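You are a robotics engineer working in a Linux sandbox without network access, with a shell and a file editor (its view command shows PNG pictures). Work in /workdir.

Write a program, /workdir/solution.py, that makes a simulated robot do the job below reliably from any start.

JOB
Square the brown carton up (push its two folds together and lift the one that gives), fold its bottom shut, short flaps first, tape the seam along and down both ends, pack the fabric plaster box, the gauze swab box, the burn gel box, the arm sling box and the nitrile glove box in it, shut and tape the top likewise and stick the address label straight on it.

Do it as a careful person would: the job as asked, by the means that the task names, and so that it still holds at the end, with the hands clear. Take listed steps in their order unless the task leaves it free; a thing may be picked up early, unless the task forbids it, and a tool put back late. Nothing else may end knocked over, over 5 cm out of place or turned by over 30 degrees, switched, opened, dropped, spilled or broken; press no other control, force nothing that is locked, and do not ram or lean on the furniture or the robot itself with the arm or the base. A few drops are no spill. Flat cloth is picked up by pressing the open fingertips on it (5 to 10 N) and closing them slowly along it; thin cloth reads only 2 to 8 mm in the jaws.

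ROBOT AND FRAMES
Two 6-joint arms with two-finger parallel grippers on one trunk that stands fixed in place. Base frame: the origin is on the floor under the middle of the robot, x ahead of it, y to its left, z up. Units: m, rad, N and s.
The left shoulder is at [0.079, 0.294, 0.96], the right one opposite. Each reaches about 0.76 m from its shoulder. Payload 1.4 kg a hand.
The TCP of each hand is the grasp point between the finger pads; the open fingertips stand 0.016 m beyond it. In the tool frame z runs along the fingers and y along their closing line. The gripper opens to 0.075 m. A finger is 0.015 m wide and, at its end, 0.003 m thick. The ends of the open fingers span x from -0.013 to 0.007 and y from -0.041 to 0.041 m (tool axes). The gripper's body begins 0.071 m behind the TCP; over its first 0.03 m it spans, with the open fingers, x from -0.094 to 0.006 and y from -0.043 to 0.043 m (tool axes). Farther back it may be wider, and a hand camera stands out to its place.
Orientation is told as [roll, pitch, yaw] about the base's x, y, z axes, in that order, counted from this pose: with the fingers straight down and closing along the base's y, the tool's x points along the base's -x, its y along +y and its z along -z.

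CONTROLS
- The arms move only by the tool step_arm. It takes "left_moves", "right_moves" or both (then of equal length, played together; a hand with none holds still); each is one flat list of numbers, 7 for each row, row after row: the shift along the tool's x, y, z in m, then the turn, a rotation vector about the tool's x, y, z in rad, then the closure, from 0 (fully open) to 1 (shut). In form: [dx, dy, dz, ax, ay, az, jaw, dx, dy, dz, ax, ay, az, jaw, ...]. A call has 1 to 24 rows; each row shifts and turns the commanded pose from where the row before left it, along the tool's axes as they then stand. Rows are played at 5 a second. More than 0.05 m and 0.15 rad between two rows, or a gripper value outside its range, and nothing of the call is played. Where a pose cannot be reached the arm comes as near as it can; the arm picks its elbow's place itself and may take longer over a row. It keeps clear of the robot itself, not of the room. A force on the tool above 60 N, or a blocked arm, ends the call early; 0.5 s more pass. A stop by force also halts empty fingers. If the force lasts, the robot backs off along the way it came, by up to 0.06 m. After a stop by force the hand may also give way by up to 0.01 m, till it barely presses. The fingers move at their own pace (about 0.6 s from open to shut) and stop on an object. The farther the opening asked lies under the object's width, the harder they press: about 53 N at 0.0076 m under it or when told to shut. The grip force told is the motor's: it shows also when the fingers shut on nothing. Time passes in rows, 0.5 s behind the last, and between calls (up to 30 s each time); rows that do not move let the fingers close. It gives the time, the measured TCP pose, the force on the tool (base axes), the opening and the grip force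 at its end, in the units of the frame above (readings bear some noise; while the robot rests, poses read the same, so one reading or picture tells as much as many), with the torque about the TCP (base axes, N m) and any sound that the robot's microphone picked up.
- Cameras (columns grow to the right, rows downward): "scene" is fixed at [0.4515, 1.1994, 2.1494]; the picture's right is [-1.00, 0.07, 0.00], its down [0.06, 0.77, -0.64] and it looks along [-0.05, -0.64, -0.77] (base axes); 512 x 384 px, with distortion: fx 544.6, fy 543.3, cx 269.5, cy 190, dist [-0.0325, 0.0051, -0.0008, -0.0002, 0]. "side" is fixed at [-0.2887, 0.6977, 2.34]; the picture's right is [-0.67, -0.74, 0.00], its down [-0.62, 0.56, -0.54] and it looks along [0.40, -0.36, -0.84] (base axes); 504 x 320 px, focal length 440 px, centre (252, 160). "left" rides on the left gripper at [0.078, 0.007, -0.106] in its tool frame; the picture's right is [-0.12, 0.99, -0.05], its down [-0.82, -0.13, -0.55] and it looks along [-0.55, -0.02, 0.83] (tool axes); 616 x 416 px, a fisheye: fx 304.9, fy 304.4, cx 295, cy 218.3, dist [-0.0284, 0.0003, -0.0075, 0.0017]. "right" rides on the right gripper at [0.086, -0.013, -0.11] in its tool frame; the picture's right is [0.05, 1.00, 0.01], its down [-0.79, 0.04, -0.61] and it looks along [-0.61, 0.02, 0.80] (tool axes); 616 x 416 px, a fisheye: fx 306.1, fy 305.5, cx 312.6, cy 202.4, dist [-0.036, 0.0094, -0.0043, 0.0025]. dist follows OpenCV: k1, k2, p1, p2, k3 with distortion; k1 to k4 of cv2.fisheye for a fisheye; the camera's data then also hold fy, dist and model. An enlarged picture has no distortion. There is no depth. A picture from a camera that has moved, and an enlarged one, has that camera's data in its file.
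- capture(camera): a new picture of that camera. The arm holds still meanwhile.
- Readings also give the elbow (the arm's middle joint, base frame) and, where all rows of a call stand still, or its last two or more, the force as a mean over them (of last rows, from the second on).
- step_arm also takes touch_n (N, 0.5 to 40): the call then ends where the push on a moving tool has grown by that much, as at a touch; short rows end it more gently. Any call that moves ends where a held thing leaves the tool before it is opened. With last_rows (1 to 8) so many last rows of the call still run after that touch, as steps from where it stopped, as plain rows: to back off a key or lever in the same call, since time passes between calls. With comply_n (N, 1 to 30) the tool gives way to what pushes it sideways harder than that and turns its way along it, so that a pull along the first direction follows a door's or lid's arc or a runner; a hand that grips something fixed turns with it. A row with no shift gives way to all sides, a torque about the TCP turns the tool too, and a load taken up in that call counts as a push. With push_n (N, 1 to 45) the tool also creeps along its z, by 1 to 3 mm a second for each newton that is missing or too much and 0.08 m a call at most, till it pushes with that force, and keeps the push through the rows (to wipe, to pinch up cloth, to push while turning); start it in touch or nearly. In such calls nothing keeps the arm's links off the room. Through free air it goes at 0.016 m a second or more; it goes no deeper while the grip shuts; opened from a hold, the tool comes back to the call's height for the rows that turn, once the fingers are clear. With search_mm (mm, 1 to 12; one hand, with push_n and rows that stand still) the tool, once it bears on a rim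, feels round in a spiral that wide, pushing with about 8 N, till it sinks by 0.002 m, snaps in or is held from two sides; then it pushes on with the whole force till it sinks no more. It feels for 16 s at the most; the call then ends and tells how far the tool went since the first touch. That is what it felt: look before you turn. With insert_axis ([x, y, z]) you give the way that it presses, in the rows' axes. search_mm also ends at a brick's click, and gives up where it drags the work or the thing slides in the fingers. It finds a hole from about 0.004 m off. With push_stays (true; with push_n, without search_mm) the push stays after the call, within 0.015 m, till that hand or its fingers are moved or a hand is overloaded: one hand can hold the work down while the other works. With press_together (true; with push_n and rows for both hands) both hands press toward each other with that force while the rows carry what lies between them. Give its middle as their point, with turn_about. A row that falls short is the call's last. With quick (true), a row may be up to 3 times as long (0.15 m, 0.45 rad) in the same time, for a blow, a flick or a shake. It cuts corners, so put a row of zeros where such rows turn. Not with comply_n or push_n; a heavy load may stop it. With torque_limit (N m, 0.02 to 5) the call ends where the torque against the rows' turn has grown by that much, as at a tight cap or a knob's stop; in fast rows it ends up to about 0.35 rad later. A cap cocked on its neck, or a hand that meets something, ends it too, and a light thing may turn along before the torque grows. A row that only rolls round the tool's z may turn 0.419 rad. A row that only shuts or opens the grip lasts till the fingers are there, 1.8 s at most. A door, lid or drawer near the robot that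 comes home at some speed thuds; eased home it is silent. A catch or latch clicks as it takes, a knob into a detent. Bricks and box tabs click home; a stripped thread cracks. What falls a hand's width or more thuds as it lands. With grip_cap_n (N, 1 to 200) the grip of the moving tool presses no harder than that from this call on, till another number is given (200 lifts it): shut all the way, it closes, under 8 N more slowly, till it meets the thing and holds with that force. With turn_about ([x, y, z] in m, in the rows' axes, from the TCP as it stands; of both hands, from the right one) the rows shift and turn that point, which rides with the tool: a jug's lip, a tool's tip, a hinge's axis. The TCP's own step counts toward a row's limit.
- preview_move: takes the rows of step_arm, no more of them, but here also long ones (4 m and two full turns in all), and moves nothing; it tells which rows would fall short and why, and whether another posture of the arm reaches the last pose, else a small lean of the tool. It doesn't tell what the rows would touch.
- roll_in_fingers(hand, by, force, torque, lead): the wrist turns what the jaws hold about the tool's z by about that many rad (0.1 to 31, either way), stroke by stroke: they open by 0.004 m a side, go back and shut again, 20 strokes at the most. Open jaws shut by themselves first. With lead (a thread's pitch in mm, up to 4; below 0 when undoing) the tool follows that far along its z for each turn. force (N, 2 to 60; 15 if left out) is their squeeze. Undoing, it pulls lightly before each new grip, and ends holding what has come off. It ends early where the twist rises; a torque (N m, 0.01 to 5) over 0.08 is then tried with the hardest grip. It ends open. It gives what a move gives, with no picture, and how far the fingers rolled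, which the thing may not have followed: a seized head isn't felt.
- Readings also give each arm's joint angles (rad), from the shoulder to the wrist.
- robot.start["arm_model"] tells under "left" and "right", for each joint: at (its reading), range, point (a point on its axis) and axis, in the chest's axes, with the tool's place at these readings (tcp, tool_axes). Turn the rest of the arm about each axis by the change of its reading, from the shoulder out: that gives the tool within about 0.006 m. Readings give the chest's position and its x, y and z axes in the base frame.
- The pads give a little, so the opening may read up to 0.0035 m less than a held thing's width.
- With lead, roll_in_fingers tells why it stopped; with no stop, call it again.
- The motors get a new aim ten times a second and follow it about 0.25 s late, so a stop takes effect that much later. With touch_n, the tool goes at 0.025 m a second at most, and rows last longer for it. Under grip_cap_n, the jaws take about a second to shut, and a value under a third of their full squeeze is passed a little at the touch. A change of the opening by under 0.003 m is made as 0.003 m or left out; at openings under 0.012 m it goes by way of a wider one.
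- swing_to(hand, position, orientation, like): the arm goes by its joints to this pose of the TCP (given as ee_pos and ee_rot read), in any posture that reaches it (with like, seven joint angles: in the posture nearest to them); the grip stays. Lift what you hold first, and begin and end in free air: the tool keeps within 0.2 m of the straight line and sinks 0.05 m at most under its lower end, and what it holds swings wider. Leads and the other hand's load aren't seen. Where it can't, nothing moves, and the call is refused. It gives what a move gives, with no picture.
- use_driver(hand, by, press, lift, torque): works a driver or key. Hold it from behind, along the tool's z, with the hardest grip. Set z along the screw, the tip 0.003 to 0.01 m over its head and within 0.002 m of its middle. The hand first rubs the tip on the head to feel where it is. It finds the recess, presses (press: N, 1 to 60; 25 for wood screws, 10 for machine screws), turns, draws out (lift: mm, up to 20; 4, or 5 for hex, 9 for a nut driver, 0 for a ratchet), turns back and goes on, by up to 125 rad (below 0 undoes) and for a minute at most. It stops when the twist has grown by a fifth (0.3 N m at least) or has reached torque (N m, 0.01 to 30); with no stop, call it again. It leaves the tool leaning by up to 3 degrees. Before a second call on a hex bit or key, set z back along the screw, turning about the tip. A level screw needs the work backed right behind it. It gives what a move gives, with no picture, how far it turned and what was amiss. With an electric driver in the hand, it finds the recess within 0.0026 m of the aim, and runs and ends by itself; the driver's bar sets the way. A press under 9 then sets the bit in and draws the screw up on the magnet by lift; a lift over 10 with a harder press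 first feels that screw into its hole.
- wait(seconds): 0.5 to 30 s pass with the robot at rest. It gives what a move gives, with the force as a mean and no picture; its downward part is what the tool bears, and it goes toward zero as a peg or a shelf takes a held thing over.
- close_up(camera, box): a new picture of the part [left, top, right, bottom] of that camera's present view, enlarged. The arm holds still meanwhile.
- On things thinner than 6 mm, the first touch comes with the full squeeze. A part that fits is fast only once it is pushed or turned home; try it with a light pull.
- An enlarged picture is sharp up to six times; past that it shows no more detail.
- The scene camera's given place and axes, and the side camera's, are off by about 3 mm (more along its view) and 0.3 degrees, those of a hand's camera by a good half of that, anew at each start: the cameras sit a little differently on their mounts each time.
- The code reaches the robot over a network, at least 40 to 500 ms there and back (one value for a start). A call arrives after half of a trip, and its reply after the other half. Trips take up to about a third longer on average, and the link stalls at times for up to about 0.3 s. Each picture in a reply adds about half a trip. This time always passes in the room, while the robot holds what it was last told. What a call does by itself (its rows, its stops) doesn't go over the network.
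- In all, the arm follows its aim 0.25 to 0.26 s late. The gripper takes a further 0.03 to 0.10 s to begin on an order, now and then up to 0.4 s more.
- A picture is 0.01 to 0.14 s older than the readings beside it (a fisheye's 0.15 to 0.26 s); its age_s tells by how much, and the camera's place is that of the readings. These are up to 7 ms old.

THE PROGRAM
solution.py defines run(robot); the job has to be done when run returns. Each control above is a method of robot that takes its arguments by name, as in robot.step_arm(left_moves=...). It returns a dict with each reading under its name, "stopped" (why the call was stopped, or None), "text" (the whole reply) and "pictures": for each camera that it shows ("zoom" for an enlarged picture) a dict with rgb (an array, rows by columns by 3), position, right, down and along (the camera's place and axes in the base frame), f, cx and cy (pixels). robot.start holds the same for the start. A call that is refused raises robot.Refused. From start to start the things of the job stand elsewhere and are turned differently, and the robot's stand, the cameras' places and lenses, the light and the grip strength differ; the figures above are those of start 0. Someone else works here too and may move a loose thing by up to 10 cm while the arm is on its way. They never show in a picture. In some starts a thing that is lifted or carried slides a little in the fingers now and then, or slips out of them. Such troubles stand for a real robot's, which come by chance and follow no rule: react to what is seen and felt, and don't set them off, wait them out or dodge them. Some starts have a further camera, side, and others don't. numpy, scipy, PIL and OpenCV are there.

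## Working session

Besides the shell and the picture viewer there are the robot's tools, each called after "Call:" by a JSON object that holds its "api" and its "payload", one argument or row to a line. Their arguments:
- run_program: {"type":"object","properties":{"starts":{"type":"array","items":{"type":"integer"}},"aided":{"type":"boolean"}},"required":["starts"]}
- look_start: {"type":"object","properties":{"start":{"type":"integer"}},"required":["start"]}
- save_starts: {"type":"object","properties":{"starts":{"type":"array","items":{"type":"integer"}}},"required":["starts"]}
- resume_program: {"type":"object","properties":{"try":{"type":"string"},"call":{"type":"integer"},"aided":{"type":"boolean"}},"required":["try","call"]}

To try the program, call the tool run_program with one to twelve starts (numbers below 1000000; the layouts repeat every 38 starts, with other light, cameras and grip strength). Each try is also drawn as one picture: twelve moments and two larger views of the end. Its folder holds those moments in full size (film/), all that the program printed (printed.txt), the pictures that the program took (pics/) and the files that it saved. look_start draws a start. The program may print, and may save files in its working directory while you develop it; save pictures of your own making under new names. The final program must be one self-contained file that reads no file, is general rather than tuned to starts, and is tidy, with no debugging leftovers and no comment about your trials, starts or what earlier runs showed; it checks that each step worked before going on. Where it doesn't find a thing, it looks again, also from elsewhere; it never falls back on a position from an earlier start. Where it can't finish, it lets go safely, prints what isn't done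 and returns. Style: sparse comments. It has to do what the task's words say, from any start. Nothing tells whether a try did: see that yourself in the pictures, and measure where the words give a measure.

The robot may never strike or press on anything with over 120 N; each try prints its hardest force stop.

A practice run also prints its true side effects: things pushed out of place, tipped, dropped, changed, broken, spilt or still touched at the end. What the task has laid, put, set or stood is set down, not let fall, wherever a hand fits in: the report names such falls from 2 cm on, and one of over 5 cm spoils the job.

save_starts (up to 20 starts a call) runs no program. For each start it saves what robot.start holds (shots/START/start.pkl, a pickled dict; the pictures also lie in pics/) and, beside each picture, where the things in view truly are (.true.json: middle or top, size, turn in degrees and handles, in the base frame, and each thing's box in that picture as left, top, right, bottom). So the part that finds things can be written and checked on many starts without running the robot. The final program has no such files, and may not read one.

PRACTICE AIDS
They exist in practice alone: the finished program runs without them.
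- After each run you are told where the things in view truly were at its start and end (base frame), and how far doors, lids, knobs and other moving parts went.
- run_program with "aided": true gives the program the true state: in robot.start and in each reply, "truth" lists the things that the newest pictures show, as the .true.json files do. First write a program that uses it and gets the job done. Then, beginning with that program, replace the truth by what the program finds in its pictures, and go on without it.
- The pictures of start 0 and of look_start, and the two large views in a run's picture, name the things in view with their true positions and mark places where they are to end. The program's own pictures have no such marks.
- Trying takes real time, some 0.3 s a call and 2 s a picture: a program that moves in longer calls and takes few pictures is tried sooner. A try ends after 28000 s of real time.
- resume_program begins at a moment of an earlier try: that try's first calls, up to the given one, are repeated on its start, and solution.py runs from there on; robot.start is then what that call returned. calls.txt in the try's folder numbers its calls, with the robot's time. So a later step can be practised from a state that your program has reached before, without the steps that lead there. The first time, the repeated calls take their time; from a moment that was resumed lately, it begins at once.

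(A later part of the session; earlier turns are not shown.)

```bash
cd /workdir && cat src/20_rig.py src/40_plan.py
```

```text
# ---------------------------------------------------------------- moving

OPEN_WIDTH = 0.075
JAW_STEP = 0.003
MOST_ROWS = 24
TIP = vec(0.005, 0, 0.016)


@dataclass
class Aim:
    """A true tool pose, the opening, and the force that a point of the tool is to exert there."""
    T: np.ndarray
    gap: float = None
    push: np.ndarray = field(default_factory=lambda: np.zeros(3))
    point: np.ndarray = field(default_factory=lambda: TIP)


class Hand(Arm):
    """An arm with its calibration, its last order and its last readings."""

    def __init__(self, name, start):
        model = start["arm_model"][name]
        super().__init__(vec(*model["point"][0][:2], model["point"][1][2]) + start["chest position"])
        self.name, self.side = name, 1 if name == "left" else -1
        self.offset, self.shift, self.flex, self.stiction = np.zeros(6), np.zeros(3), FLEX, STICTION
        self.heading, self.trim = np.zeros(6), np.zeros(6)
        self.carry()
        self.read(start)
        self.order, self.adrift = self.told, False
        self.goal = Aim(self.T, OPEN_WIDTH)
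        self.lens = View(name, start["pictures"][name])
        self.mount = inv(self.told) @ self.lens.told

    def read(self, reply):
        angles = Rotation.from_euler("xyz", reply[self.name + "_ee_rot"])
        self.told = pose(reply[self.name + "_ee_pos"] + self.shift, angles.as_matrix() @ DOWN)
        self.q = self.joints(self.told)[0]
        self.gap, self.squeeze = reply[self.name + "_gripper_width"], reply[self.name + "_finger_force"]

    def carry(self, thing=None, hold=pose()):
        """Note what the hand holds, and the tool's pose in that thing's frame."""
        self.thing, self.hold = thing, hold
        self.held = placed(inv(hold), thing.balls()) if thing else np.zeros((0, 4))
        self.load = (thing.mass if thing else 0.0, inv(hold)[:3, 3])

    @property
    def busy(self):
        return bool(self.thing or self.goal.push.any() or self.gap > 0.0015 and self.squeeze > 2)

    @property
    def emptied(self):
        return bool(self.thing) and (self.squeeze < 1 or self.gap < self.thing.least_gap)

    @property
    def strain(self):
        """Joint torques from outside, as the joints' lag behind their order shows them."""
        return (self.q - self.joints(self.order)[0] + self.heading * self.stiction) * STIFFNESS

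    @property
    def true_q(self):
        return self.q + self.offset + self.flex * (self.own_weight(self.q) + self.strain)

    @property
    def T(self):
        return self.tool(self.true_q)

    def balls(self, q, gap=None):
        shoulder, elbow, pitch, _, _, tcp = self.links(q)
        tool = np.vstack([tool_balls(self.gap if gap is None else gap), self.held])
        return np.concatenate([placed(T, part) for T, part in zip((tcp, shoulder, elbow, pitch), (tool, *LIMBS))], axis=-2)

    def clearance(self, q, obstacles, gap=None, enough=0.05):
        balls = self.balls(q, gap)
        tool, shoulder = balls[:, 2:2 * len(FINGER) + len(PALM):4], inv(self.links(q)[0])
        own = OWN_ARM.distance(tool[..., :3] @ shoulder[:, :3, :3].mT + shoulder[:, None, :3, 3]) - tool[..., 3]
        return np.minimum(clearance(balls, obstacles, enough), own.min(axis=1))

    def obstacle(self, T=None, gap=None):
        balls = self.balls(self.true_q if T is None else self.joints(T)[0], gap)
        return Cluster(balls[(balls[:, 3] > 0.009) | (np.arange(len(balls)) % 3 == 0)])

    def weight(self, q):
        return self.torques(q, self.load[1], -9.81 * self.load[0] * Z)

    def weigh(self, centre):
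        """The mass that hangs at a point of the tool."""
        per_kilo = self.torques(self.q, centre, -9.81 * Z) / (STICTION * STIFFNESS)
        return per_kilo @ (self.strain / (STICTION * STIFFNESS)) / (per_kilo @ per_kilo)

    def levers(self, point):
        return np.column_stack([self.torques(self.q, point, axis) for axis in (X, Y, Z)])

    def felt(self, point=TIP):
        """The force on a point of the tool, without the load's weight."""
        trust = 1 / (STICTION * STIFFNESS)
        return np.linalg.lstsq(self.levers(point) * trust[:, None], (self.strain - self.weight(self.q)) * trust)[0]

    @property
    def miss(self):
        return at(self.goal.T, self.goal.point) - at(self.T, self.goal.point)

    def lacking(self):
        """The force that would take the tool's point to its goal."""
        levers = self.levers(self.goal.point)
        return np.linalg.solve(levers.T / STIFFNESS @ levers + np.eye(3) / 1500, self.miss)

    def orders(self, aims):
        """Poses to command so that the soft, sticky joints reach the aims."""
        out, last = [], self.joints(self.goal.T)[0]
        for goal in aims:
            q = self.joints(goal.T)[0]
            self.heading = np.clip(self.heading + (q - last) / 0.003, -1, 1)
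            outside = self.weight(q) - self.torques(q, goal.point, goal.push)
            motor = q - self.offset - self.flex * (self.own_weight(q) + outside)
            motor += self.heading * self.stiction + self.trim - outside / STIFFNESS
            out.append(self.tool(np.clip(motor, LOW + 0.004, HIGH - 0.004)))
            last = q
        return out

    def row(self, order, goal):
        step = inv(self.order) @ order
        self.order, self.goal = order, goal
        return [*step[:3, 3], *log(step[:3, :3]), np.clip(1 - goal.gap / OPEN_WIDTH, 0, 1)]

    def halt(self, gap):
        """After a stop, the measured pose is the commanded one."""
        self.order, self.heading, self.adrift = self.told, np.zeros(6), True
        self.goal = Aim(self.T, gap)


def rows_of(start, aims, counts):
    """Aims for single rows: so many for each leg of the way."""
    out = []
    for goal, count in zip(aims, counts):
        goal = replace(goal, gap=start.gap if goal.gap is None else goal.gap)
        for share in np.arange(1, count + 1) / count:
            out.append(replace(goal, T=between(start.T, goal.T, share),
                               push=start.push + share * (goal.push - start.push)))
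        start = goal
    return out


class Rig:
    """The robot, moved in true coordinates."""

    def __init__(self, robot):
        self.robot, self.heard = robot, ""
        self.left, self.right = self.hands = [Hand(name, robot.start) for name in ("left", "right")]
        self.fixed = {name: View(name, data) for name, data in robot.start["pictures"].items()
                      if name in ("scene", "side")}
        grey = np.vstack([hand.balls(hand.q) for hand in self.hands])
        grey = grey[grey[:, 3] > 0.009, :3]
        for view in (*self.fixed.values(), self.left.lens, self.right.lens):
            if view.sees(grey).sum() > 10:
                view.cast = np.median(view.tones_at(view.pixels(grey[view.sees(grey)])), axis=0) * (0, 1, 1)

    def other(self, hand):
        return self.right if hand is self.left else self.left

    def call(self, name, **arguments):
        reply = getattr(self.robot, name)(**arguments)
        for hand in self.hands:
            if hand.name + "_ee_pos" in reply:
                hand.read(reply)
        self.heard += " " + str(reply.get("heard", ""))
        return reply

    def hears(self, sound):
        """Whether the sound came since this was last asked."""
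        heard, self.heard = self.heard, ""
        return sound in heard

    def move(self, ways, speed=0.15, spin=0.55, rest=0, **options):
        """Move hands along their lists of aims, leg by leg together."""
        ways = {hand: [a if isinstance(a, Aim) else Aim(a) for a in way] for hand, way in ways.items()}
        legs = max(map(len, ways.values()))
        counts = np.ones(legs + rest, int)
        for hand, way in ways.items():
            way += way[-1:] * (len(counts) - len(way))
            for k, (a, b) in enumerate(zip([hand.goal] + way, way)):
                far, angle = apart(a.T, b.T)
                counts[k] = max(counts[k], np.ceil(5 * max(far / speed, angle / spin, norm(b.push - a.push) / 8) - 1e-6))
        rows = {hand: rows_of(hand.goal, way, counts) for hand, way in ways.items()}
        orders = {hand: hand.orders(rows[hand]) for hand in ways}
        steps = []
        for k in range(counts.sum()):
            spans = {hand: (orders[hand][k - 1] if k else hand.order, orders[hand][k]) for hand in ways}
            parts = int(max(np.max(vec(*apart(*span)) / (0.049, 0.148)) for span in spans.values())) + 1
            steps += [{hand: (between(*spans[hand], (i + 1) / parts), rows[hand][k]) for hand in ways}
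                      for i in range(parts)]
        for first in range(0, len(steps), MOST_ROWS):
            played = self.play(steps[first:first + MOST_ROWS], options)
            for hand in ways:
                if hand.emptied:
                    raise Failed("the %s has slipped out of the fingers" % hand.thing.name)
            if played is not None:
                return self.move({hand: [step[hand][1] for step in steps[first + played:]] for hand in ways}, speed, spin, **options)

    def play(self, steps, options):
        """Send rows. A row that falls short is the last one. After a false alarm, returns how many were played whole."""
        steps = [{hand: (hand.order, hand.goal) for hand in steps[0]}] + steps
        gripped = {hand: hand.gap for hand in steps[0] if hand.goal.gap == 0 and hand.gap > 0.001}
        moves = {hand.name + "_moves": [float(x) for step in steps[1:] for x in hand.row(*step[hand])] for hand in steps[0]}
        reply = self.call("step_arm", **moves, **options)
        for name, row, short in re.findall(r"(left|right) hand out of reach\D*(\d+)(?:.*short by ([\d.]+) m)?", reply["text"]):
            for hand, (order, goal) in steps[int(row)].items():
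                if hand.name == name:
                    last, before = steps[int(row) - 1][hand]
                    share = min(1, float(short or 0) / (apart(order, last)[0] + 1e-6))
                    hand.order, hand.goal = between(order, last, share), replace(goal, T=between(goal.T, before.T, share))
                    hand.adrift = True
                elif hand.order is steps[-1][hand][0]:
                    hand.order, hand.goal = order, goal
        if reply["stopped"]:
            k = np.argmin([sum(np.dot(apart(hand.T, goal.T), (1, 0.1)) + abs(hand.gap - goal.gap) for hand, (_, goal) in step.items())
                           for step in steps])
            for hand, (_, goal) in steps[k].items():
                hand.halt(goal.gap)
            if "held thing" not in reply["stopped"] or any(hand.gap < 0.6 * gap for hand, gap in gripped.items()):
                raise Failed("a move was stopped: %s" % reply["stopped"])
            return min(k, len(steps) - 2)
        if any(apart(hand.order, order)[0] > 0.012 for hand, (order, _) in steps[-1].items()):
            raise Balked("a pose was out of reach")
        return None

    def go(self, hand, *aims, **how):
        self.move({hand: aims}, **how)

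    def lead(self, ways, most, sliding=False, lag=np.inf):
        """Move against a resistance, making up the force that lacks (when sliding, across the push). Returns the legs done within a lag."""
        extra, done = {hand: np.zeros(3) for hand in ways}, 0
        for done, aims in enumerate(zip(*ways.values()), 1):
            for hand, goal in zip(ways, aims):
                extra[hand] -= sliding * unit(goal.push) * (extra[hand] @ unit(goal.push))
                extra[hand] *= most / max(norm(extra[hand]), most)
            self.move({hand: [replace(goal, push=goal.push + extra[hand])] for hand, goal in zip(ways, aims)}, 0.05)
            for hand in ways:
                extra[hand] += 0.8 * hand.lacking()
            if all(norm(hand.miss) > lag for hand in ways):
                break
        return done

    def grip(self, hand, gap, force=200):
        if gap > hand.gap:
            self.go(hand, replace(hand.goal, gap=gap), rest=1)
        self.go(hand, replace(hand.goal, gap=gap), rest=3 if force == 200 else 7, grip_cap_n=force)
        return hand.gap

    def grip_gently(self, hand, width):
        """Close on something frail by one least step of the jaws, from ever nearer, till it is held. A capped grip overshoots."""
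        end = width - 0.0005
        for enough in np.linspace(3.4, 2.4, 7):
            self.go(hand, *[replace(hand.goal, gap=end + more) for more in (0.015, 0.015, JAW_STEP)], rest=2)
            end = hand.gap - JAW_STEP
            self.go(hand, replace(hand.goal, gap=end + 0.0008), rest=2)
            if hand.squeeze > enough:
                return hand.gap
            end -= (4.6 - hand.squeeze) / 3500
        return 0.0

    def settle(self, hand, within=0.0015, point=TIP):
        """Take out what is left of the error, in free air."""
        for _ in range(3):
            if not within < norm(at(hand.T, point) - at(hand.goal.T, point)) < 0.018:
                break
            miss = hand.joints(hand.goal.T)[0] - hand.true_q
            short = miss * hand.heading > 0
            hand.trim += np.clip(miss, -0.05, 0.05) * (short | (np.abs(miss) > hand.stiction))
            hand.heading = np.where(~short & (np.abs(miss) > 0.003), 0.6 * np.sign(miss), hand.heading)
            self.go(hand, hand.goal, rest=1)

    def swing(self, hand, T):
        """Go by the joints; this also makes the commanded pose known again."""
        hand.trim = np.zeros(6)
        goal = Aim(T, hand.goal.gap)
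        order = hand.orders([goal])[0]
        angles = Rotation.from_matrix(order[:3, :3] @ DOWN).as_euler("xyz")
        try:
            reply = self.call("swing_to", hand=hand.name, position=(order[:3, 3] - hand.shift).tolist(),
                              orientation=angles.tolist())
        except self.robot.Refused:
            return False
        if reply["stopped"]:
            hand.halt(goal.gap)
            return False
        hand.order, hand.goal, hand.adrift = order, goal, False
        return True

    def camera(self, name):
        """The named camera's lens at its present, true pose."""
        for hand in self.hands:
            hand.lens.T = hand.T @ hand.mount
        camera = self.fixed.get(name) or getattr(self, name).lens
        camera.arms = [hand.obstacle() for hand in self.hands]
        return camera

    def look(self, name, points=None):
        """A whole picture, or an enlarged one of the part that holds the points (None if out of view)."""
        camera = self.camera(name)
        if points is None:
            view = View(name, self.call("capture", camera=name)["pictures"][name])
        else:
            pixels = camera.pixels(points)
            low, high = np.maximum(pixels.min(axis=0) - 3, 0), np.minimum(pixels.max(axis=0) + 3, camera.size)
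            if np.any(high - low < 12):
                return None
            try:
                reply = self.call("close_up", camera=name, box=[int(x) for x in (*low, *high)])
            except self.robot.Refused:
                return None
            view = View(name, reply["pictures"]["zoom"])
        view.T, view.cast, view.arms = camera.T, camera.cast, camera.arms
        return view


# ---------------------------------------------------------------- planning

TRUNK = [Block(pose((-0.07, 0, 0.86)), (0.44, 0.9, 0.1)), Block(pose((-0.07, 0, 0.45)), (0.36, 0.36, 0.8)),
         Block(pose((-0.044, 0.01, 1.3)), (0.08, 0.09, 0.8))]


def all_axes(step=0.22):
    """Tool axes spread evenly over the directions from straight down to a little above level."""
    out = []
    for tilt in np.arange(0, 1.75, step):
        for bearing in np.linspace(0, 2 * np.pi, max(1, round(2 * np.pi * np.sin(tilt) / step)), endpoint=False):
            lean = turn(turn(Z, bearing) @ Y, -tilt) @ DOWN
            out += list(lean @ turn(Z, np.arange(20) * np.pi / 10))
    return np.array(out)


ANY_AXES = all_axes()


def facing(direction, within):
    return ANY_AXES[ANY_AXES[:, :, 2] @ unit(direction) > np.cos(within)]


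def clinging(lean):
    """Tool axes whose fingertips do not slip on a level face, as the fingers' smooth front edges do."""
    axes = facing(-Z, lean)
    return axes[np.abs(axes[:, 2, 0]) < 0.5]


def touching(place, axes, point=TIP):
    """Tool poses that bring a point of the tool to a place."""
    return pose(place, axes) @ pose(-np.asarray(point))


def pinches(places, closing, step=0.12):
    """Tool poses at the places that close along a direction."""
    axes = aim(closing, vec(0.31, 0.47, 0.83))[:, [1, 2, 0]] @ turn(Y, np.arange(0, 2 * np.pi, step))
    axes = np.vstack([axes, axes @ turn(Z, np.pi)])
    return pose(np.reshape(places, (-1, 1, 3)), axes).reshape(-1, 4, 4)


def unease(hand, T, obstacles, gap, room=0.015):
    """Cost of tool poses for being near joint limits or obstacles; over 100 where they cannot be taken."""
    if T.size > 16 * 6000 and len(T) > 1:
        return np.concatenate([unease(hand, part, obstacles, gap, room) for part in np.array_split(T, 2)])
    q, margin = hand.joints(T)
    cost = np.where(margin > 0.05, 0.03 / np.maximum(margin, 0.05) ** 1.5 + 0.05 * norm(q[..., 4:]) ** 2, 1e4)
    usable = cost < 100
    if obstacles and usable.any():
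        clear = hand.clearance(q[usable], obstacles, gap, room)
        cost[usable] += 4 * (1 - clear / room) ** 2 + 100 * (clear < 0)
    return cost


def best_way(hand, stations, gap, liking=0.0, room=0.015, steady=3.0):
    """One pose from each station's (poses, obstacles), turning little between them. Returns the poses and their cost."""
    total, trail, last = None, [], None
    for T, obstacles in stations:
        if not len(T):
            return [], np.inf
        cost = unease(hand, T, obstacles, gap, room) + liking
        keep = np.argsort(cost)[:400]
        T, cost = T[keep], cost[keep]
        if last is None:
            total, back = cost, None
        else:
            turning = cdist(T[:, :3, :3].reshape(-1, 9), last[:, :3, :3].reshape(-1, 9)) / np.sqrt(2)
            through = total + steady * turning * (1 + 3 * turning)
            total, back = cost + through.min(axis=1), through.argmin(axis=1)
        trail.append((T, back))
        last = T
    k, way = total.argmin(), []
    for T, back in trail[::-1]:
        way.append(T[k])
        k = None if back is None else back[k]
    return way[::-1], total.min()


def feasible(plan, cost, what):
    if cost >= 100:
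        raise NoRoom("there is no room to " + what)
    return plan


def passes(check, *arguments, but=NoRoom):
    try:
        check(*arguments)
    except but:
        return False
    return True


def route(hand, start, end, obstacles, room=0.025):
    """Joint angles along a free way from start to end, or None."""
    weights = vec(0.45, 0.4, 0.35, 0.25, 0.2, 0.1)
    at_ends = np.minimum(hand.clearance(np.array([start, end]), obstacles) - 0.002, room)

    def free(q):
        needed = np.minimum((at_ends + 0.15 * cdist(q * weights, [start * weights, end * weights])).min(axis=1), room)
        return hand.clearance(q, obstacles) >= needed

    def line(a, b):
        return np.linspace(a, b, int(norm((b - a) * weights) / 0.012) + 2)

    if free(line(start, end)).all():
        return line(start, end)
    random = np.random.default_rng(0)
    backed = [hand.joints(shifted(T, up * Z) @ pose((0, 0, -back))) for T in hand.tool([start, end])
              for up, back in product((0, 0.03, 0.07, 0.14), (0, 0.03, 0.07, 0.12))]
    for count, spread in ((150, 0.3), (500, 0.55), (1200, 0.8)):
        nodes = start + random.uniform(-0.15, 1.15, (count, 1)).clip(0, 1) * (end - start)
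        nodes += random.normal(0, spread, (count, 6)) * random.uniform(0.2, 1, (count, 1))
        nodes = np.vstack([nodes.clip(LOW + 0.1, HIGH - 0.1)] + [q.clip(LOW + 0.05, HIGH - 0.05) for q, _ in backed])
        nodes = np.vstack([start, end, nodes[free(nodes) & (norm(hand.joints(hand.tool(nodes))[0] - nodes) < 1e-3)]])
        length = cdist(nodes * weights, nodes * weights) + 0.01
        checked = set()
        for _ in range(2 * count):
            far, before = dijkstra(length, indices=1, return_predecessors=True)
            if np.isinf(far[0]):
                break
            path = [0]
            while path[-1] != 1:
                path.append(before[path[-1]])
            for a, b in zip(path, path[1:]):
                if (a, b) not in checked and not free(line(nodes[a], nodes[b])).all():
                    length[a, b] = length[b, a] = 0
                    break
                checked.add((a, b))
            else:
                return np.vstack([line(nodes[a], nodes[b]) for a, b in zip(path, path[1:])])
    return route(hand, start, end, obstacles, room / 2) if room > 0.01 else None


def travel(rig, hand, T, obstacles, gap=None):
    """Take a hand through free air to a pose."""
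    if gap is not None and abs(gap - hand.goal.gap) > 0.002:
        rig.grip(hand, gap)
    obstacles = [*obstacles, *TRUNK, rig.other(hand).obstacle()]
    for room in (0.025, 0.04, 0.05):
        way = route(hand, np.clip(hand.joints(hand.goal.T)[0], LOW, HIGH), hand.joints(T)[0], obstacles, room)
        if way is None:
            break
        hand.trim = np.zeros(6)
        if hand.adrift:
            rig.swing(hand, hand.goal.T)
        try:
            rig.go(hand, *hand.tool(way[:0:-3][::-1]), speed=0.15 if hand.thing else 0.22, spin=0.7)
        except Balked:
            continue
        if hand.adrift:
            rig.swing(hand, T)
        return
    raise NoRoom("the %s arm finds no free way" % hand.name)


def way_out(hand, T, obstacles, gap=None, way=None, room=0.028):
    """Poses that lead from this one into free air, about backwards or about in a given direction."""
    leans = np.array([(0, 0, 1)] + [(r * np.cos(a), r * np.sin(a), 1) for r in (0.35, 0.9) for a in np.arange(8) * np.pi / 4])
    steps = 0.012 * leans @ aim(-T[:3, 2] if way is None else way, vec(0.31, 0.47, 0.83)).T
    poses, clear = [T], [-1.0]
    while clear[-1] < room and len(poses) < 20:
        wanted = shifted(poses[-1], steps)
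        q = hand.joints(wanted)[0].clip(LOW + 0.04, HIGH - 0.04)
        free = hand.clearance(q, obstacles, gap, room)
        k = np.argmax(free - 0.004 * norm(leans[:, :2]) - 3 * norm((hand.tool(q) - wanted)[:, :3, 3]))
        poses.append(hand.tool(q[k]))
        clear.append(free[k])
    return poses[:np.argmax(clear) + 1]


def hover(rig, hand, T, obstacles, gap=None, way=None):
    """Travel to where the way out of a pose ends. Returns the way in."""
    poses = way_out(hand, T, [*obstacles, *TRUNK], gap, way)
    travel(rig, hand, poses[-1], obstacles, gap)
    return poses[-2::-1]


def reach(rig, hand, T, obstacles, gap=None, way=None):
    rig.go(hand, *hover(rig, hand, T, obstacles, gap, way), speed=0.07)
    rig.settle(hand, 0.002)


def withdraw(rig, hand, obstacles, way=None):
    hand.trim = np.zeros(6)
    rig.go(hand, *way_out(hand, hand.goal.T, [*obstacles, *TRUNK], None, way)[1:], speed=0.085)


def make_way(rig, hand, obstacles):
    if norm((hand.goal.T - hand.park)[:3, 3]) > 0.01:
        travel(rig, hand, hand.park, obstacles)
```

```bash
cd /workdir && cat src/60_carton.py && grep -n "def fold_touch" -A14 src/55_square.py
```

```text
# ---------------------------------------------------------------- turning the carton

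CLASP = 6.0
LEVEL_AXES = np.array([turn(Z, bearing) @ turn(Y, np.pi / 2 + dip) @ turn(Z, roll) for bearing, dip, roll
                       in product(np.arange(-2.4, 2.41, 0.12), (0, 0.09, 0.18), np.arange(24) * np.pi / 12)])


class Mouth:
    """The upper end of a standing carton as the robot faces it: its walls' names, its middle and its axes."""

    def __init__(self, carton):
        self.end = TOP if carton.T[2, 2] > 0 else BOTTOM
        self.right, self.left = sorted(("left", "right"), key=lambda name: carton.wall(name)[0][:3, 1] @ (-0.5, 1, 0))
        self.along = unit(carton.T[:3, 0] * (1, 1, 0)) * (1 if self.left == "right" else -1)
        self.out = np.cross(self.along, Z)
        self.near, self.far = sorted(("front", "back"), key=lambda name: carton.wall(name)[0][:3, 1] @ self.out)
        self.middle = np.mean([carton.flap(name, self.end)[0][:3, 3] for name in (self.near, self.far)], axis=0) + CARD / 2 * Z
        self.carton = carton

    def place(self, along=0.0, out=0.0, up=0.0):
        return self.middle + along * self.along + out * self.out + up * Z

    def ground(self):
        """A level frame on the table under the carton, with x away from the robot."""
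        return pose((*self.middle[:2], lowest(self.carton)), aim(Z, self.out))

    def moved_to(self, ground):
        return replace(self.carton, T=ground @ inv(self.ground()) @ self.carton.T)

    def fold(self, name):
        return self.carton.folds.get((name, self.end), 0.0)

    def folded(self, short, *long):
        """The carton with its short flaps, which wedge it square, and, if given, its near and its far flap at these angles."""
        carton = self.carton.squared(np.interp(short, (0, 0.4, 0.8, 1.3), (1, 0.4, 0.17, 0.055)))
        return carton.folded(self.end, left=short, right=short, **dict(zip((self.near, self.far), long)))

    def flaps(self, *names):
        return [(name, self.end) for name in names or WALLS]

    def doubt(self, place, folds):
        return doubt(place, self.carton.play, *(folds, 0.02)[::-self.end])


def standing(carton, ground, end):
    """The carton stood on a level frame with that end up; what is now its upper wall faces the robot."""
    return resting(carton, ground @ pose(axes=aim(end * Z, end * Y * (-1 if carton.T[2, 1] < -0.5 else 1))), ground[2, 3])


def carton_balls(carton):
    """Balls along the carton's outermost edges."""
    return np.vstack([placed(T, string((-length / 2, 0, z), (length / 2, 0, z), 0.004, 6))
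                      for T, length in (carton.flap(*flap) for flap in FLAPS) for z in (0, FLAP)])


def choose_ground(bench, balls, room, liking, check, what):
    """Find a level frame that has room for the balls and passes a check. Returns what the check gives for it."""
    grounds = bench.places(rad(np.arange(-20, 71, 5)), 0.016)
    rim = np.c_[turn(Z, np.arange(12) * np.pi / 6) @ X * (HALF_WIDTH, HALF, 0), np.zeros(12)]
    margin = bench.margin(placed(grounds, rim)).min(axis=1).clip(None, 0.06)
    usable = (margin > 0.012) & (np.abs(grounds[:, 1, 3]) < 0.35) & (grounds[:, 0, 3] < 0.58)
    grounds = grounds[usable]
    clear = clearance(placed(grounds, balls), room[1:] + TRUNK, 0.06)
    cost = 6 * (1 - margin[usable] / 0.06) ** 2 + 8 * (1 - clear / 0.06) ** 2 + 100 * (clear < 0.009)
    grounds, cost = grounds[cost < 100], cost[cost < 100]
    cost += liking(grounds)
    for _ in range(min(np.sum(cost < 100), 60)):
        k = cost.argmin()
        try:
            return check(grounds[k])
        except NoRoom:
            cost += 3 * np.exp(-(effort(grounds, grounds[k]) / 0.04) ** 2)
            cost[k] = np.inf
    raise NoRoom("there is no room to " + what)


def effort(grounds, start):
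    """How far a carton's ends have to go between level frames."""
    return norm((grounds - start)[..., :3, 3]) + 0.15 * norm((grounds - start)[..., :3, 0])


def clasp_way(hand, stages, spot, room):
    """Aims that press shut fingertips on an end wall from stage to stage. They hold only while the hand is about level."""
    name, stations, pushes = max(("left", "right"), key=lambda wall: stages[0].wall(wall)[0][1, 1] * hand.side), [], []
    for stage in stages:
        wall = stage.panels()[name]
        pushes.append(-wall.T[:3, 1])
        axes = LEVEL_AXES[LEVEL_AXES[:, :, 2] @ pushes[-1] > 0.4]
        corners = np.where(axes.mT @ pushes[-1] > 0, (0.007, 0.003, 0.016), (-0.008, -0.003, 0.016))
        T = touching(at(wall.T, (stage.T[:3, :3] @ spot) @ wall.T[:3, :3] * (1, 0, 1) + CARD / 2 * Y), axes, corners)
        T = T[(hand.joints(T)[1] > 0.05) & (hand.joints(shifted(T, -0.015 * pushes[-1]))[1] > 0.03)]
        T = T[clearance(placed(T, tool_balls(0)), [wall]) > -0.0005]
        stations.append((T, room + TRUNK + stage.blocks(*WALLS)))
    way = feasible(*best_way(hand, stations, 0), "clasp the carton")
    return [Aim(T, 0, CLASP * push) for T, push in zip(way, pushes)]


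def clasp_ways(rig, stages, spot, room):
    swept = clearance(np.array([carton_balls(stage) for stage in stages[1:]]), room[1:] + TRUNK)
    feasible(None, 100 * (swept.min() < 0.008), "move the carton")
    return {hand: clasp_way(hand, stages, spot, room) for hand in rig.hands}, stages[-1]


def clasp(rig, bench, ways, end):
    """Move the carton between both hands; it can swing about the line between them."""
    start = bench.carton
    for hand, way in ways.items():
        reach(rig, hand, shifted(way[0].T, -0.015 * unit(way[0].push)), bench.room(), 0, way=Z - way[0].push)
    bench.confirm(start)
    rig.move({hand: [way[0].T, way[0]] for hand, way in ways.items()}, 0.04)
    rig.move({hand: way[1:] for hand, way in ways.items()}, 0.045, 0.3, rest=2)
    rig.move({hand: [way[-1].T, shifted(way[-1].T, -0.015 * unit(way[-1].push))] for hand, way in ways.items()}, 0.04)
    bench.note(end)
    for hand, way in ways.items():
        withdraw(rig, hand, bench.room(), way=Z - way[-1].push)
    stand_clear(rig, bench)
    bench.find(end, start, spread=doubt(0.01, start.play))


def near_side(carton):
    return -0.055 * Mouth(carton).out @ carton.T[:3, :3]


def swivel(rig, bench):
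    """Push the standing carton's left end away till the right hand can get at its right end. Returns its mouth."""
    for room in ([], [], bench.room(Carton)):
        mouth = Mouth(bench.carton)
        if not passes(clasp_way, rig.right, [mouth.carton.varied(vec(0, 0, 0, 0 if room else 0.1))], near_side(mouth.carton), room):
            shove(rig, bench, mouth.carton, mouth.place(0.085, -HALF_WIDTH - 0.014, -0.04), 0.075 * turn(Z, -0.15) @ mouth.out, 0, 0.9,
                  turned(mouth.carton.T, mouth.place(-0.1), Z, -0.33))
    return Mouth(bench.carton)


def tip_over(rig, bench, goal):
    """Lift the standing carton by its near side, so that it rolls on to its far wall, where it can be stood on the goal."""
    mouth, room = swivel(rig, bench), bench.room(Carton)
    carton, start, spot = mouth.carton, mouth.ground(), near_side(mouth.carton)
    rolled = [inv(start) @ resting(carton, turned(carton.T, at(carton.T, spot), mouth.along, angle), bench.table).T
              for angle in rad([0, 15, 32, 46, 70, 80, 90])]
    rolled = [shifted(T, vec(0.009 * k, 0, lift)) for k, (T, lift) in enumerate(zip(rolled, (0, 0, 0.005, 0.025, 0.04, 0.015, 0)))]

    def check(ground):
        stages = [replace(carton, T=between(start, ground, share) @ T) for share, T in zip((0, 0.05, 0.15, 0.4, 0.75, 1, 1), rolled)]
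        rolling_way(rig, stages[-1], standing(stages[-1], goal, -mouth.end), room)
        return clasp_ways(rig, stages, spot, room)

    balls = carton_balls(replace(carton, T=rolled[-1]))
    clasp(rig, bench, *choose_ground(bench, balls, room, lambda grounds: 30 * effort(grounds, goal), check, "turn the carton over"))


def rolling_way(rig, lying, upright, room):
    """A hand and poses that stand a lying carton up: pinch the upper flap, lift, and roll half a turn about the slanting fingers."""
    end, name = Mouth(upright).end, max(WALLS, key=lambda wall: lying.wall(wall)[0][2, 1])
    best = (None, np.inf)
    for hand, slant, flip in product(rig.hands[::-1], np.arange(-0.6, 0.61, 0.15), (0, np.pi)):
        hold = pose((0, 0, FLAP - 0.028), turn(Y, slant) @ DOWN @ turn(Z, flip))
        hold[2, 3] += 0.09 * max(hold[2, 0] - 0.25, 0)  # the flap's corner has to stay out of the fingers' roots
        held = placed(inv(lying.flap(name, end, -0.2)[0] @ hold), carton_balls(lying.folded(end, **{name: -0.2})))
        bends = np.arange(0.25, 1.0, 0.1)
        first, last = (carton.flap(name, end, -bends)[0] @ hold for carton in (lying, upright))
        open_ones = pose(at(lying.flap(name, end)[0], hold[:3, 3]), first[:, :3, :3])
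        taking = unease(hand, first, room + TRUNK, 0.014) + unease(hand, open_ones, room + TRUNK, 0.06) + 4 * bends ** 2
        leaving = (unease(hand, last, room + TRUNK, 0.05) + 4 * bends ** 2)[:5]
        before, ends = open_ones[taking.argmin()], (first[taking.argmin()], last[leaving.argmin()])
        total = 3 * slant ** 2 + taking.min() + leaving.min()
        if total > min(best[1], 100):
            continue
        axes = hand.tool(np.linspace(*hand.joints(np.array(ends))[0], 13))[:, :3, :3]
        places = np.linspace(ends[0][:3, 3], ends[1][:3, 3], 13)
        for back, clear in product((0, 0.04, 0.08), (0.04, 0.08, 0.11)):
            way = pose(places - back * unit(ends[0][:3, 2] * (1, 1, 0)), axes)
            way[:, 2, 3] += np.maximum(lowest(lying) + clear - placed(way, held)[..., 2].min(axis=1), 0)
            free = clearance(placed(way, held), room + TRUNK, 0.04).min()
            cost = total + unease(hand, way, room + TRUNK, 0).max() + 10 * (back + clear) + 10 * (1 - free / 0.04) ** 2
            best = min(best, ((hand, [before, ends[0], *way, ends[1]]), cost + 100 * (free < 0.01)), key=lambda plan: plan[1])
    return feasible(*best, "stand the carton up")


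def stand_up(rig, bench, ground, end):
    lying = bench.carton
    upright = standing(lying, ground, end)
    hand, (before, *way) = rolling_way(rig, lying, upright, bench.room(Carton))
    hover(rig, hand, before, bench.room(), 0.06)
    bench.confirm(lying)
    reach(rig, hand, before, bench.room(), 0.06)
    rig.go(hand, Aim(between(before, way[0], 0.5), 0.03), Aim(way[0], 0.014), speed=0.03)
    pinch_card(rig, hand, 30)
    rig.go(hand, *way[1:-1], shifted(way[-1], 0.014 * Z), speed=0.1, spin=0.5)
    bench.note(upright)
    set_down(rig, hand, 0.016)
    rig.grip(hand, 0.05)
    withdraw(rig, hand, bench.room())
    stand_clear(rig, bench)
    bench.find(upright, lying, spread=Mouth(upright).doubt(0.014, 0.1))


def pinch_card(rig, hand, force=200):
    if not 0.3 * CARD < rig.grip(hand, 0, force) < 2.5 * CARD:
        raise Failed("a flap was not gripped")


def slide(rig, bench, liking, avoided=(), check_mouth=None):
    """Slide the standing carton to a place that is liked, between both hands."""
    mouth, room = swivel(rig, bench), bench.room(Carton)
    start, spot = mouth.ground(), 0.028 * Z

    def check(ground):
        if check_mouth:
            check_mouth(Mouth(mouth.moved_to(ground)))
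        return clasp_ways(rig, [mouth.moved_to(T) for T in between(start, ground, np.linspace(0, 1, 5))], spot, room)

    balls = carton_balls(mouth.moved_to(pose()))
    clasp(rig, bench, *choose_ground(bench, balls, [*room, *avoided], liking, check, "move the carton"))


def stand(rig, bench, ground, end):
    """Get the carton to stand near a level frame, with that end up."""
    for _ in range(6):
        axis = bench.carton.T[:3, 2] * end
        if abs(axis[2]) < 0.7:
            stand_up(rig, bench, ground, end if axis[0] < 0 else -end)
        elif axis[2] < 0:
            tip_over(rig, bench, ground)
        elif passes(check_flaps, rig, Mouth(bench.carton), bench.room(Carton)):
            return
        else:
            slide(rig, bench, lambda grounds: 200 * effort(grounds, ground), (), partial(check_flaps, rig, room=bench.room(Carton)))
    raise Failed("the carton does not stand as it should")
21:def fold_touch(hand, carton):
22-    """The opening and the tool's point that meets the fold: a fingertip's corner, or, once the fold is raised, one between the fingers."""
23-    if hand.side < 0 and carton.shear > rad(40):
24-        return 0.04, vec(0, -0.008, 0.004)
25-    return 0.0, vec(0.007, -hand.side * TIP_THICKNESS, 0.016)
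26-
27-
28-def opening_stages(carton, shift=0.0):
29-    """The lying carton as it slides to the right, at first by a shift, and opens to a little past square."""
30-    shears = [carton.shear] * bool(shift) + [shear for shear in rad([32, 60, 85, 108]) if shear > carton.shear + 0.2]
31-    slides = shift + 0.075 * (np.cos(carton.shear) - np.maximum(np.cos(shears), 0))
32-    return [carton] + [replace(carton, T=carton.T @ pose(slide * X), shear=shear) for slide, shear in zip(slides, shears)]
33-
34-
35-def fold_way(hand, stages, room):
```

```bash
cd /workdir && sed -n 1,135p src/45_things.py && cat dev/ed.py
```

```text
# ---------------------------------------------------------------- the things

CARD = 0.003
LENGTH, WIDTH, FLAP = 0.22, 0.15, 0.076
HALF, HALF_WIDTH = 0.1135, 0.0785
LONG_PIVOT, SHORT_PIVOT = 0.0505, 0.047
WALLS = ("front", "right", "back", "left")
BOTTOM, TOP = -1, 1
FLAPS = list(product(WALLS, (BOTTOM, TOP)))
FLAT = np.pi / 2

BROWN = Colour((0.15, -0.24), (0.33, -0.52), 0.05)
WHITE = Colour((-0.01, -0.02), (0.04, -0.07), 0.05, 5.0)
RED = Colour((0.48, -0.03), (1.15, -0.09), 0.14)


def nudged(T, x):
    """Shifted by x[:3] and turned about z, y and x by as much as follows."""
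    return pose(T[:3, 3] + x[:3], exp(np.r_[x[3:6], 0, 0][2::-1]) @ T[:3, :3])


def doubt(place, shear=0.02, bottom=0.03, top=0.03):
    """How far a carton may be from where it is thought to be, and its flaps from their angles."""
    return vec(place, place, 0.001, 7 * place, shear, *[bottom, top] * 4)


def lowest(thing):
    return min(block.corners[:, 2].min() for block in thing.blocks())


def resting(thing, T, height):
    thing = replace(thing, T=T)
    return replace(thing, T=shifted(T, (height - lowest(thing)) * Z))


@dataclass
class Thing:
    """A rigid thing: the parts that have its colour, its other parts with clear edges, and the rest of its bulk."""
    name: str
    colour: Colour
    coloured: list
    plain: list = ()
    bulk: list = ()
    T: np.ndarray = field(default_factory=pose)
    mass: float = 0.0
    spread, enough, needed, ample, wariness = vec(0.006, 0.006, 0.0007, 0.08), 0.27, 0.27, 0.54, 0.0

    def _placed(self, parts):
        return [replace(part, T=self.T @ part.T) for part in parts]

    def painted(self):
        return self._placed(self.coloured)

    def shape(self):
        return self._placed([*self.coloured, *self.plain])

    def blocks(self):
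        return self.shape() + self._placed(self.bulk)

    def varied(self, x):
        return replace(self, T=nudged(self.T, x))

    def postures(self):
        """How else it may lie after a mishap."""
        return []

    @property
    def size(self):
        return self.coloured[0].size

    @property
    def top(self):
        """The middle of the upper face of its biggest part."""
        part = max(self.shape(), key=lambda part: part.size.prod())
        return vec(*part.T[:2, 3], part.corners[:, 2].max())


class Box(Thing):
    opening, least_gap, half_turn, needed = OPEN_WIDTH, 0.015, np.pi / 2, 0.42

    def holds(self):
        """Tool poses across the box's width, in its frame, and how much each is disliked."""
        along, tilt = np.array(list(product((0, 0.14, 0.28, -0.22), np.arange(-8, 4) * 0.15))).T
        holds = pose(along[:, None] * self.size * X + (self.size[2] / 2 - 0.003) * Z, turn(Y, tilt) @ DOWN)
        return np.vstack([holds, pose(axes=turn(Z, np.pi)) @ holds]), np.tile(2 * np.abs(along) + np.sin(tilt) ** 2, 2)

    def balls(self):
        radius = self.size[2] / 2
        x, y, _ = np.maximum(self.size / 2 - 0.8 * radius, 0)
        return np.vstack([string((-x, side, 0), (x, side, 0), radius, 3) for side in (-y, y)])

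    def varied(self, x):
        return replace(self, T=nudged(self.T, x[:6]), coloured=[Block(pose(), self.size * (1 + np.sum(x[6:])))])

    def postures(self):
        return [replace(self, coloured=[Block(pose(), self.size[order])]) for order in ([0, 2, 1], [1, 2, 0])]


class Gun(Thing):
    """The tape gun lies on its side: x runs to its nose, z up from the middle of the roll."""
    opening, least_gap, half_turn, ample = 0.06, 0.011, np.pi, 0.4

    @property
    def finger_room(self):
        return Block(self.T @ pose((-0.05, -0.017, 0)), vec(0.08, 0.11, 0.05))

    def holds(self):
        """Those with the tool's x to the nose are fit for taping."""
        tilt, flip = np.array(list(product((0.2, 0.35, 0.05, -0.15, 0.55, 0.75, -0.35), (1, -1)))).T
        return pose((-0.05, -0.017, -0.004), [aim(-Z + np.tan(t) * X, f * X) for t, f in zip(tilt, flip)]), 4 * (tilt - 0.2) ** 2

    def balls(self):
        return np.vstack([string((-0.14, -0.017, 0), (-0.04, -0.017, 0), 0.017, 5), string((0.1, -0.04, 0), (0.125, -0.045, 0), 0.033, 2),
                          [(*(ROLL + 0.026 * turn(Z, k * np.pi / 4) @ X), 0.033) for k in range(8)]])


class Label(Thing):
    """x runs from the free end to the end that rests on the feeder."""
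    opening, least_gap, half_turn = 0.04, -np.inf, np.pi / 2

    def blocks(self):
        """The least touch shifts the label, so it is given a wide berth."""
        return eased(self.painted(), -0.012) + self._placed(self.plain)

    def holds(self):
        bearing, flip = np.array(list(product(np.arange(-0.9, 0.91, 0.15), (1, -1)))).T
        return pose((-0.045, 0, 0), [aim(turn(Z, b) @ X, f * turn(Z, b) @ Y) for b, f in zip(bearing, flip)]), 3 * bearing ** 2

    def balls(self):
        return np.vstack([string((-0.02, y, 0), (0.04, y, -0.025), 0.01, 3) for y in (-0.024, 0.024)])


@dataclass
def sub(f,*pairs):
    import glob
    f=f if '/' in f else glob.glob('/workdir/src/'+f+'*')[0]; s=open(f).read()
    for a,b in zip(pairs[::2],pairs[1::2]):
        if '...' in a and s.count(a)==0:
            p,q=a.split('.....'); assert s.count(p)==1,(f,p,s.count(p)); i=s.index(p); j=s.index(q,i+len(p))+len(q); s=s[:i]+b+s[j:]
        else:
            assert s.count(a)==1,(f,a,s.count(a)); s=s.replace(a,b)
    open(f,'w').write(s)
```

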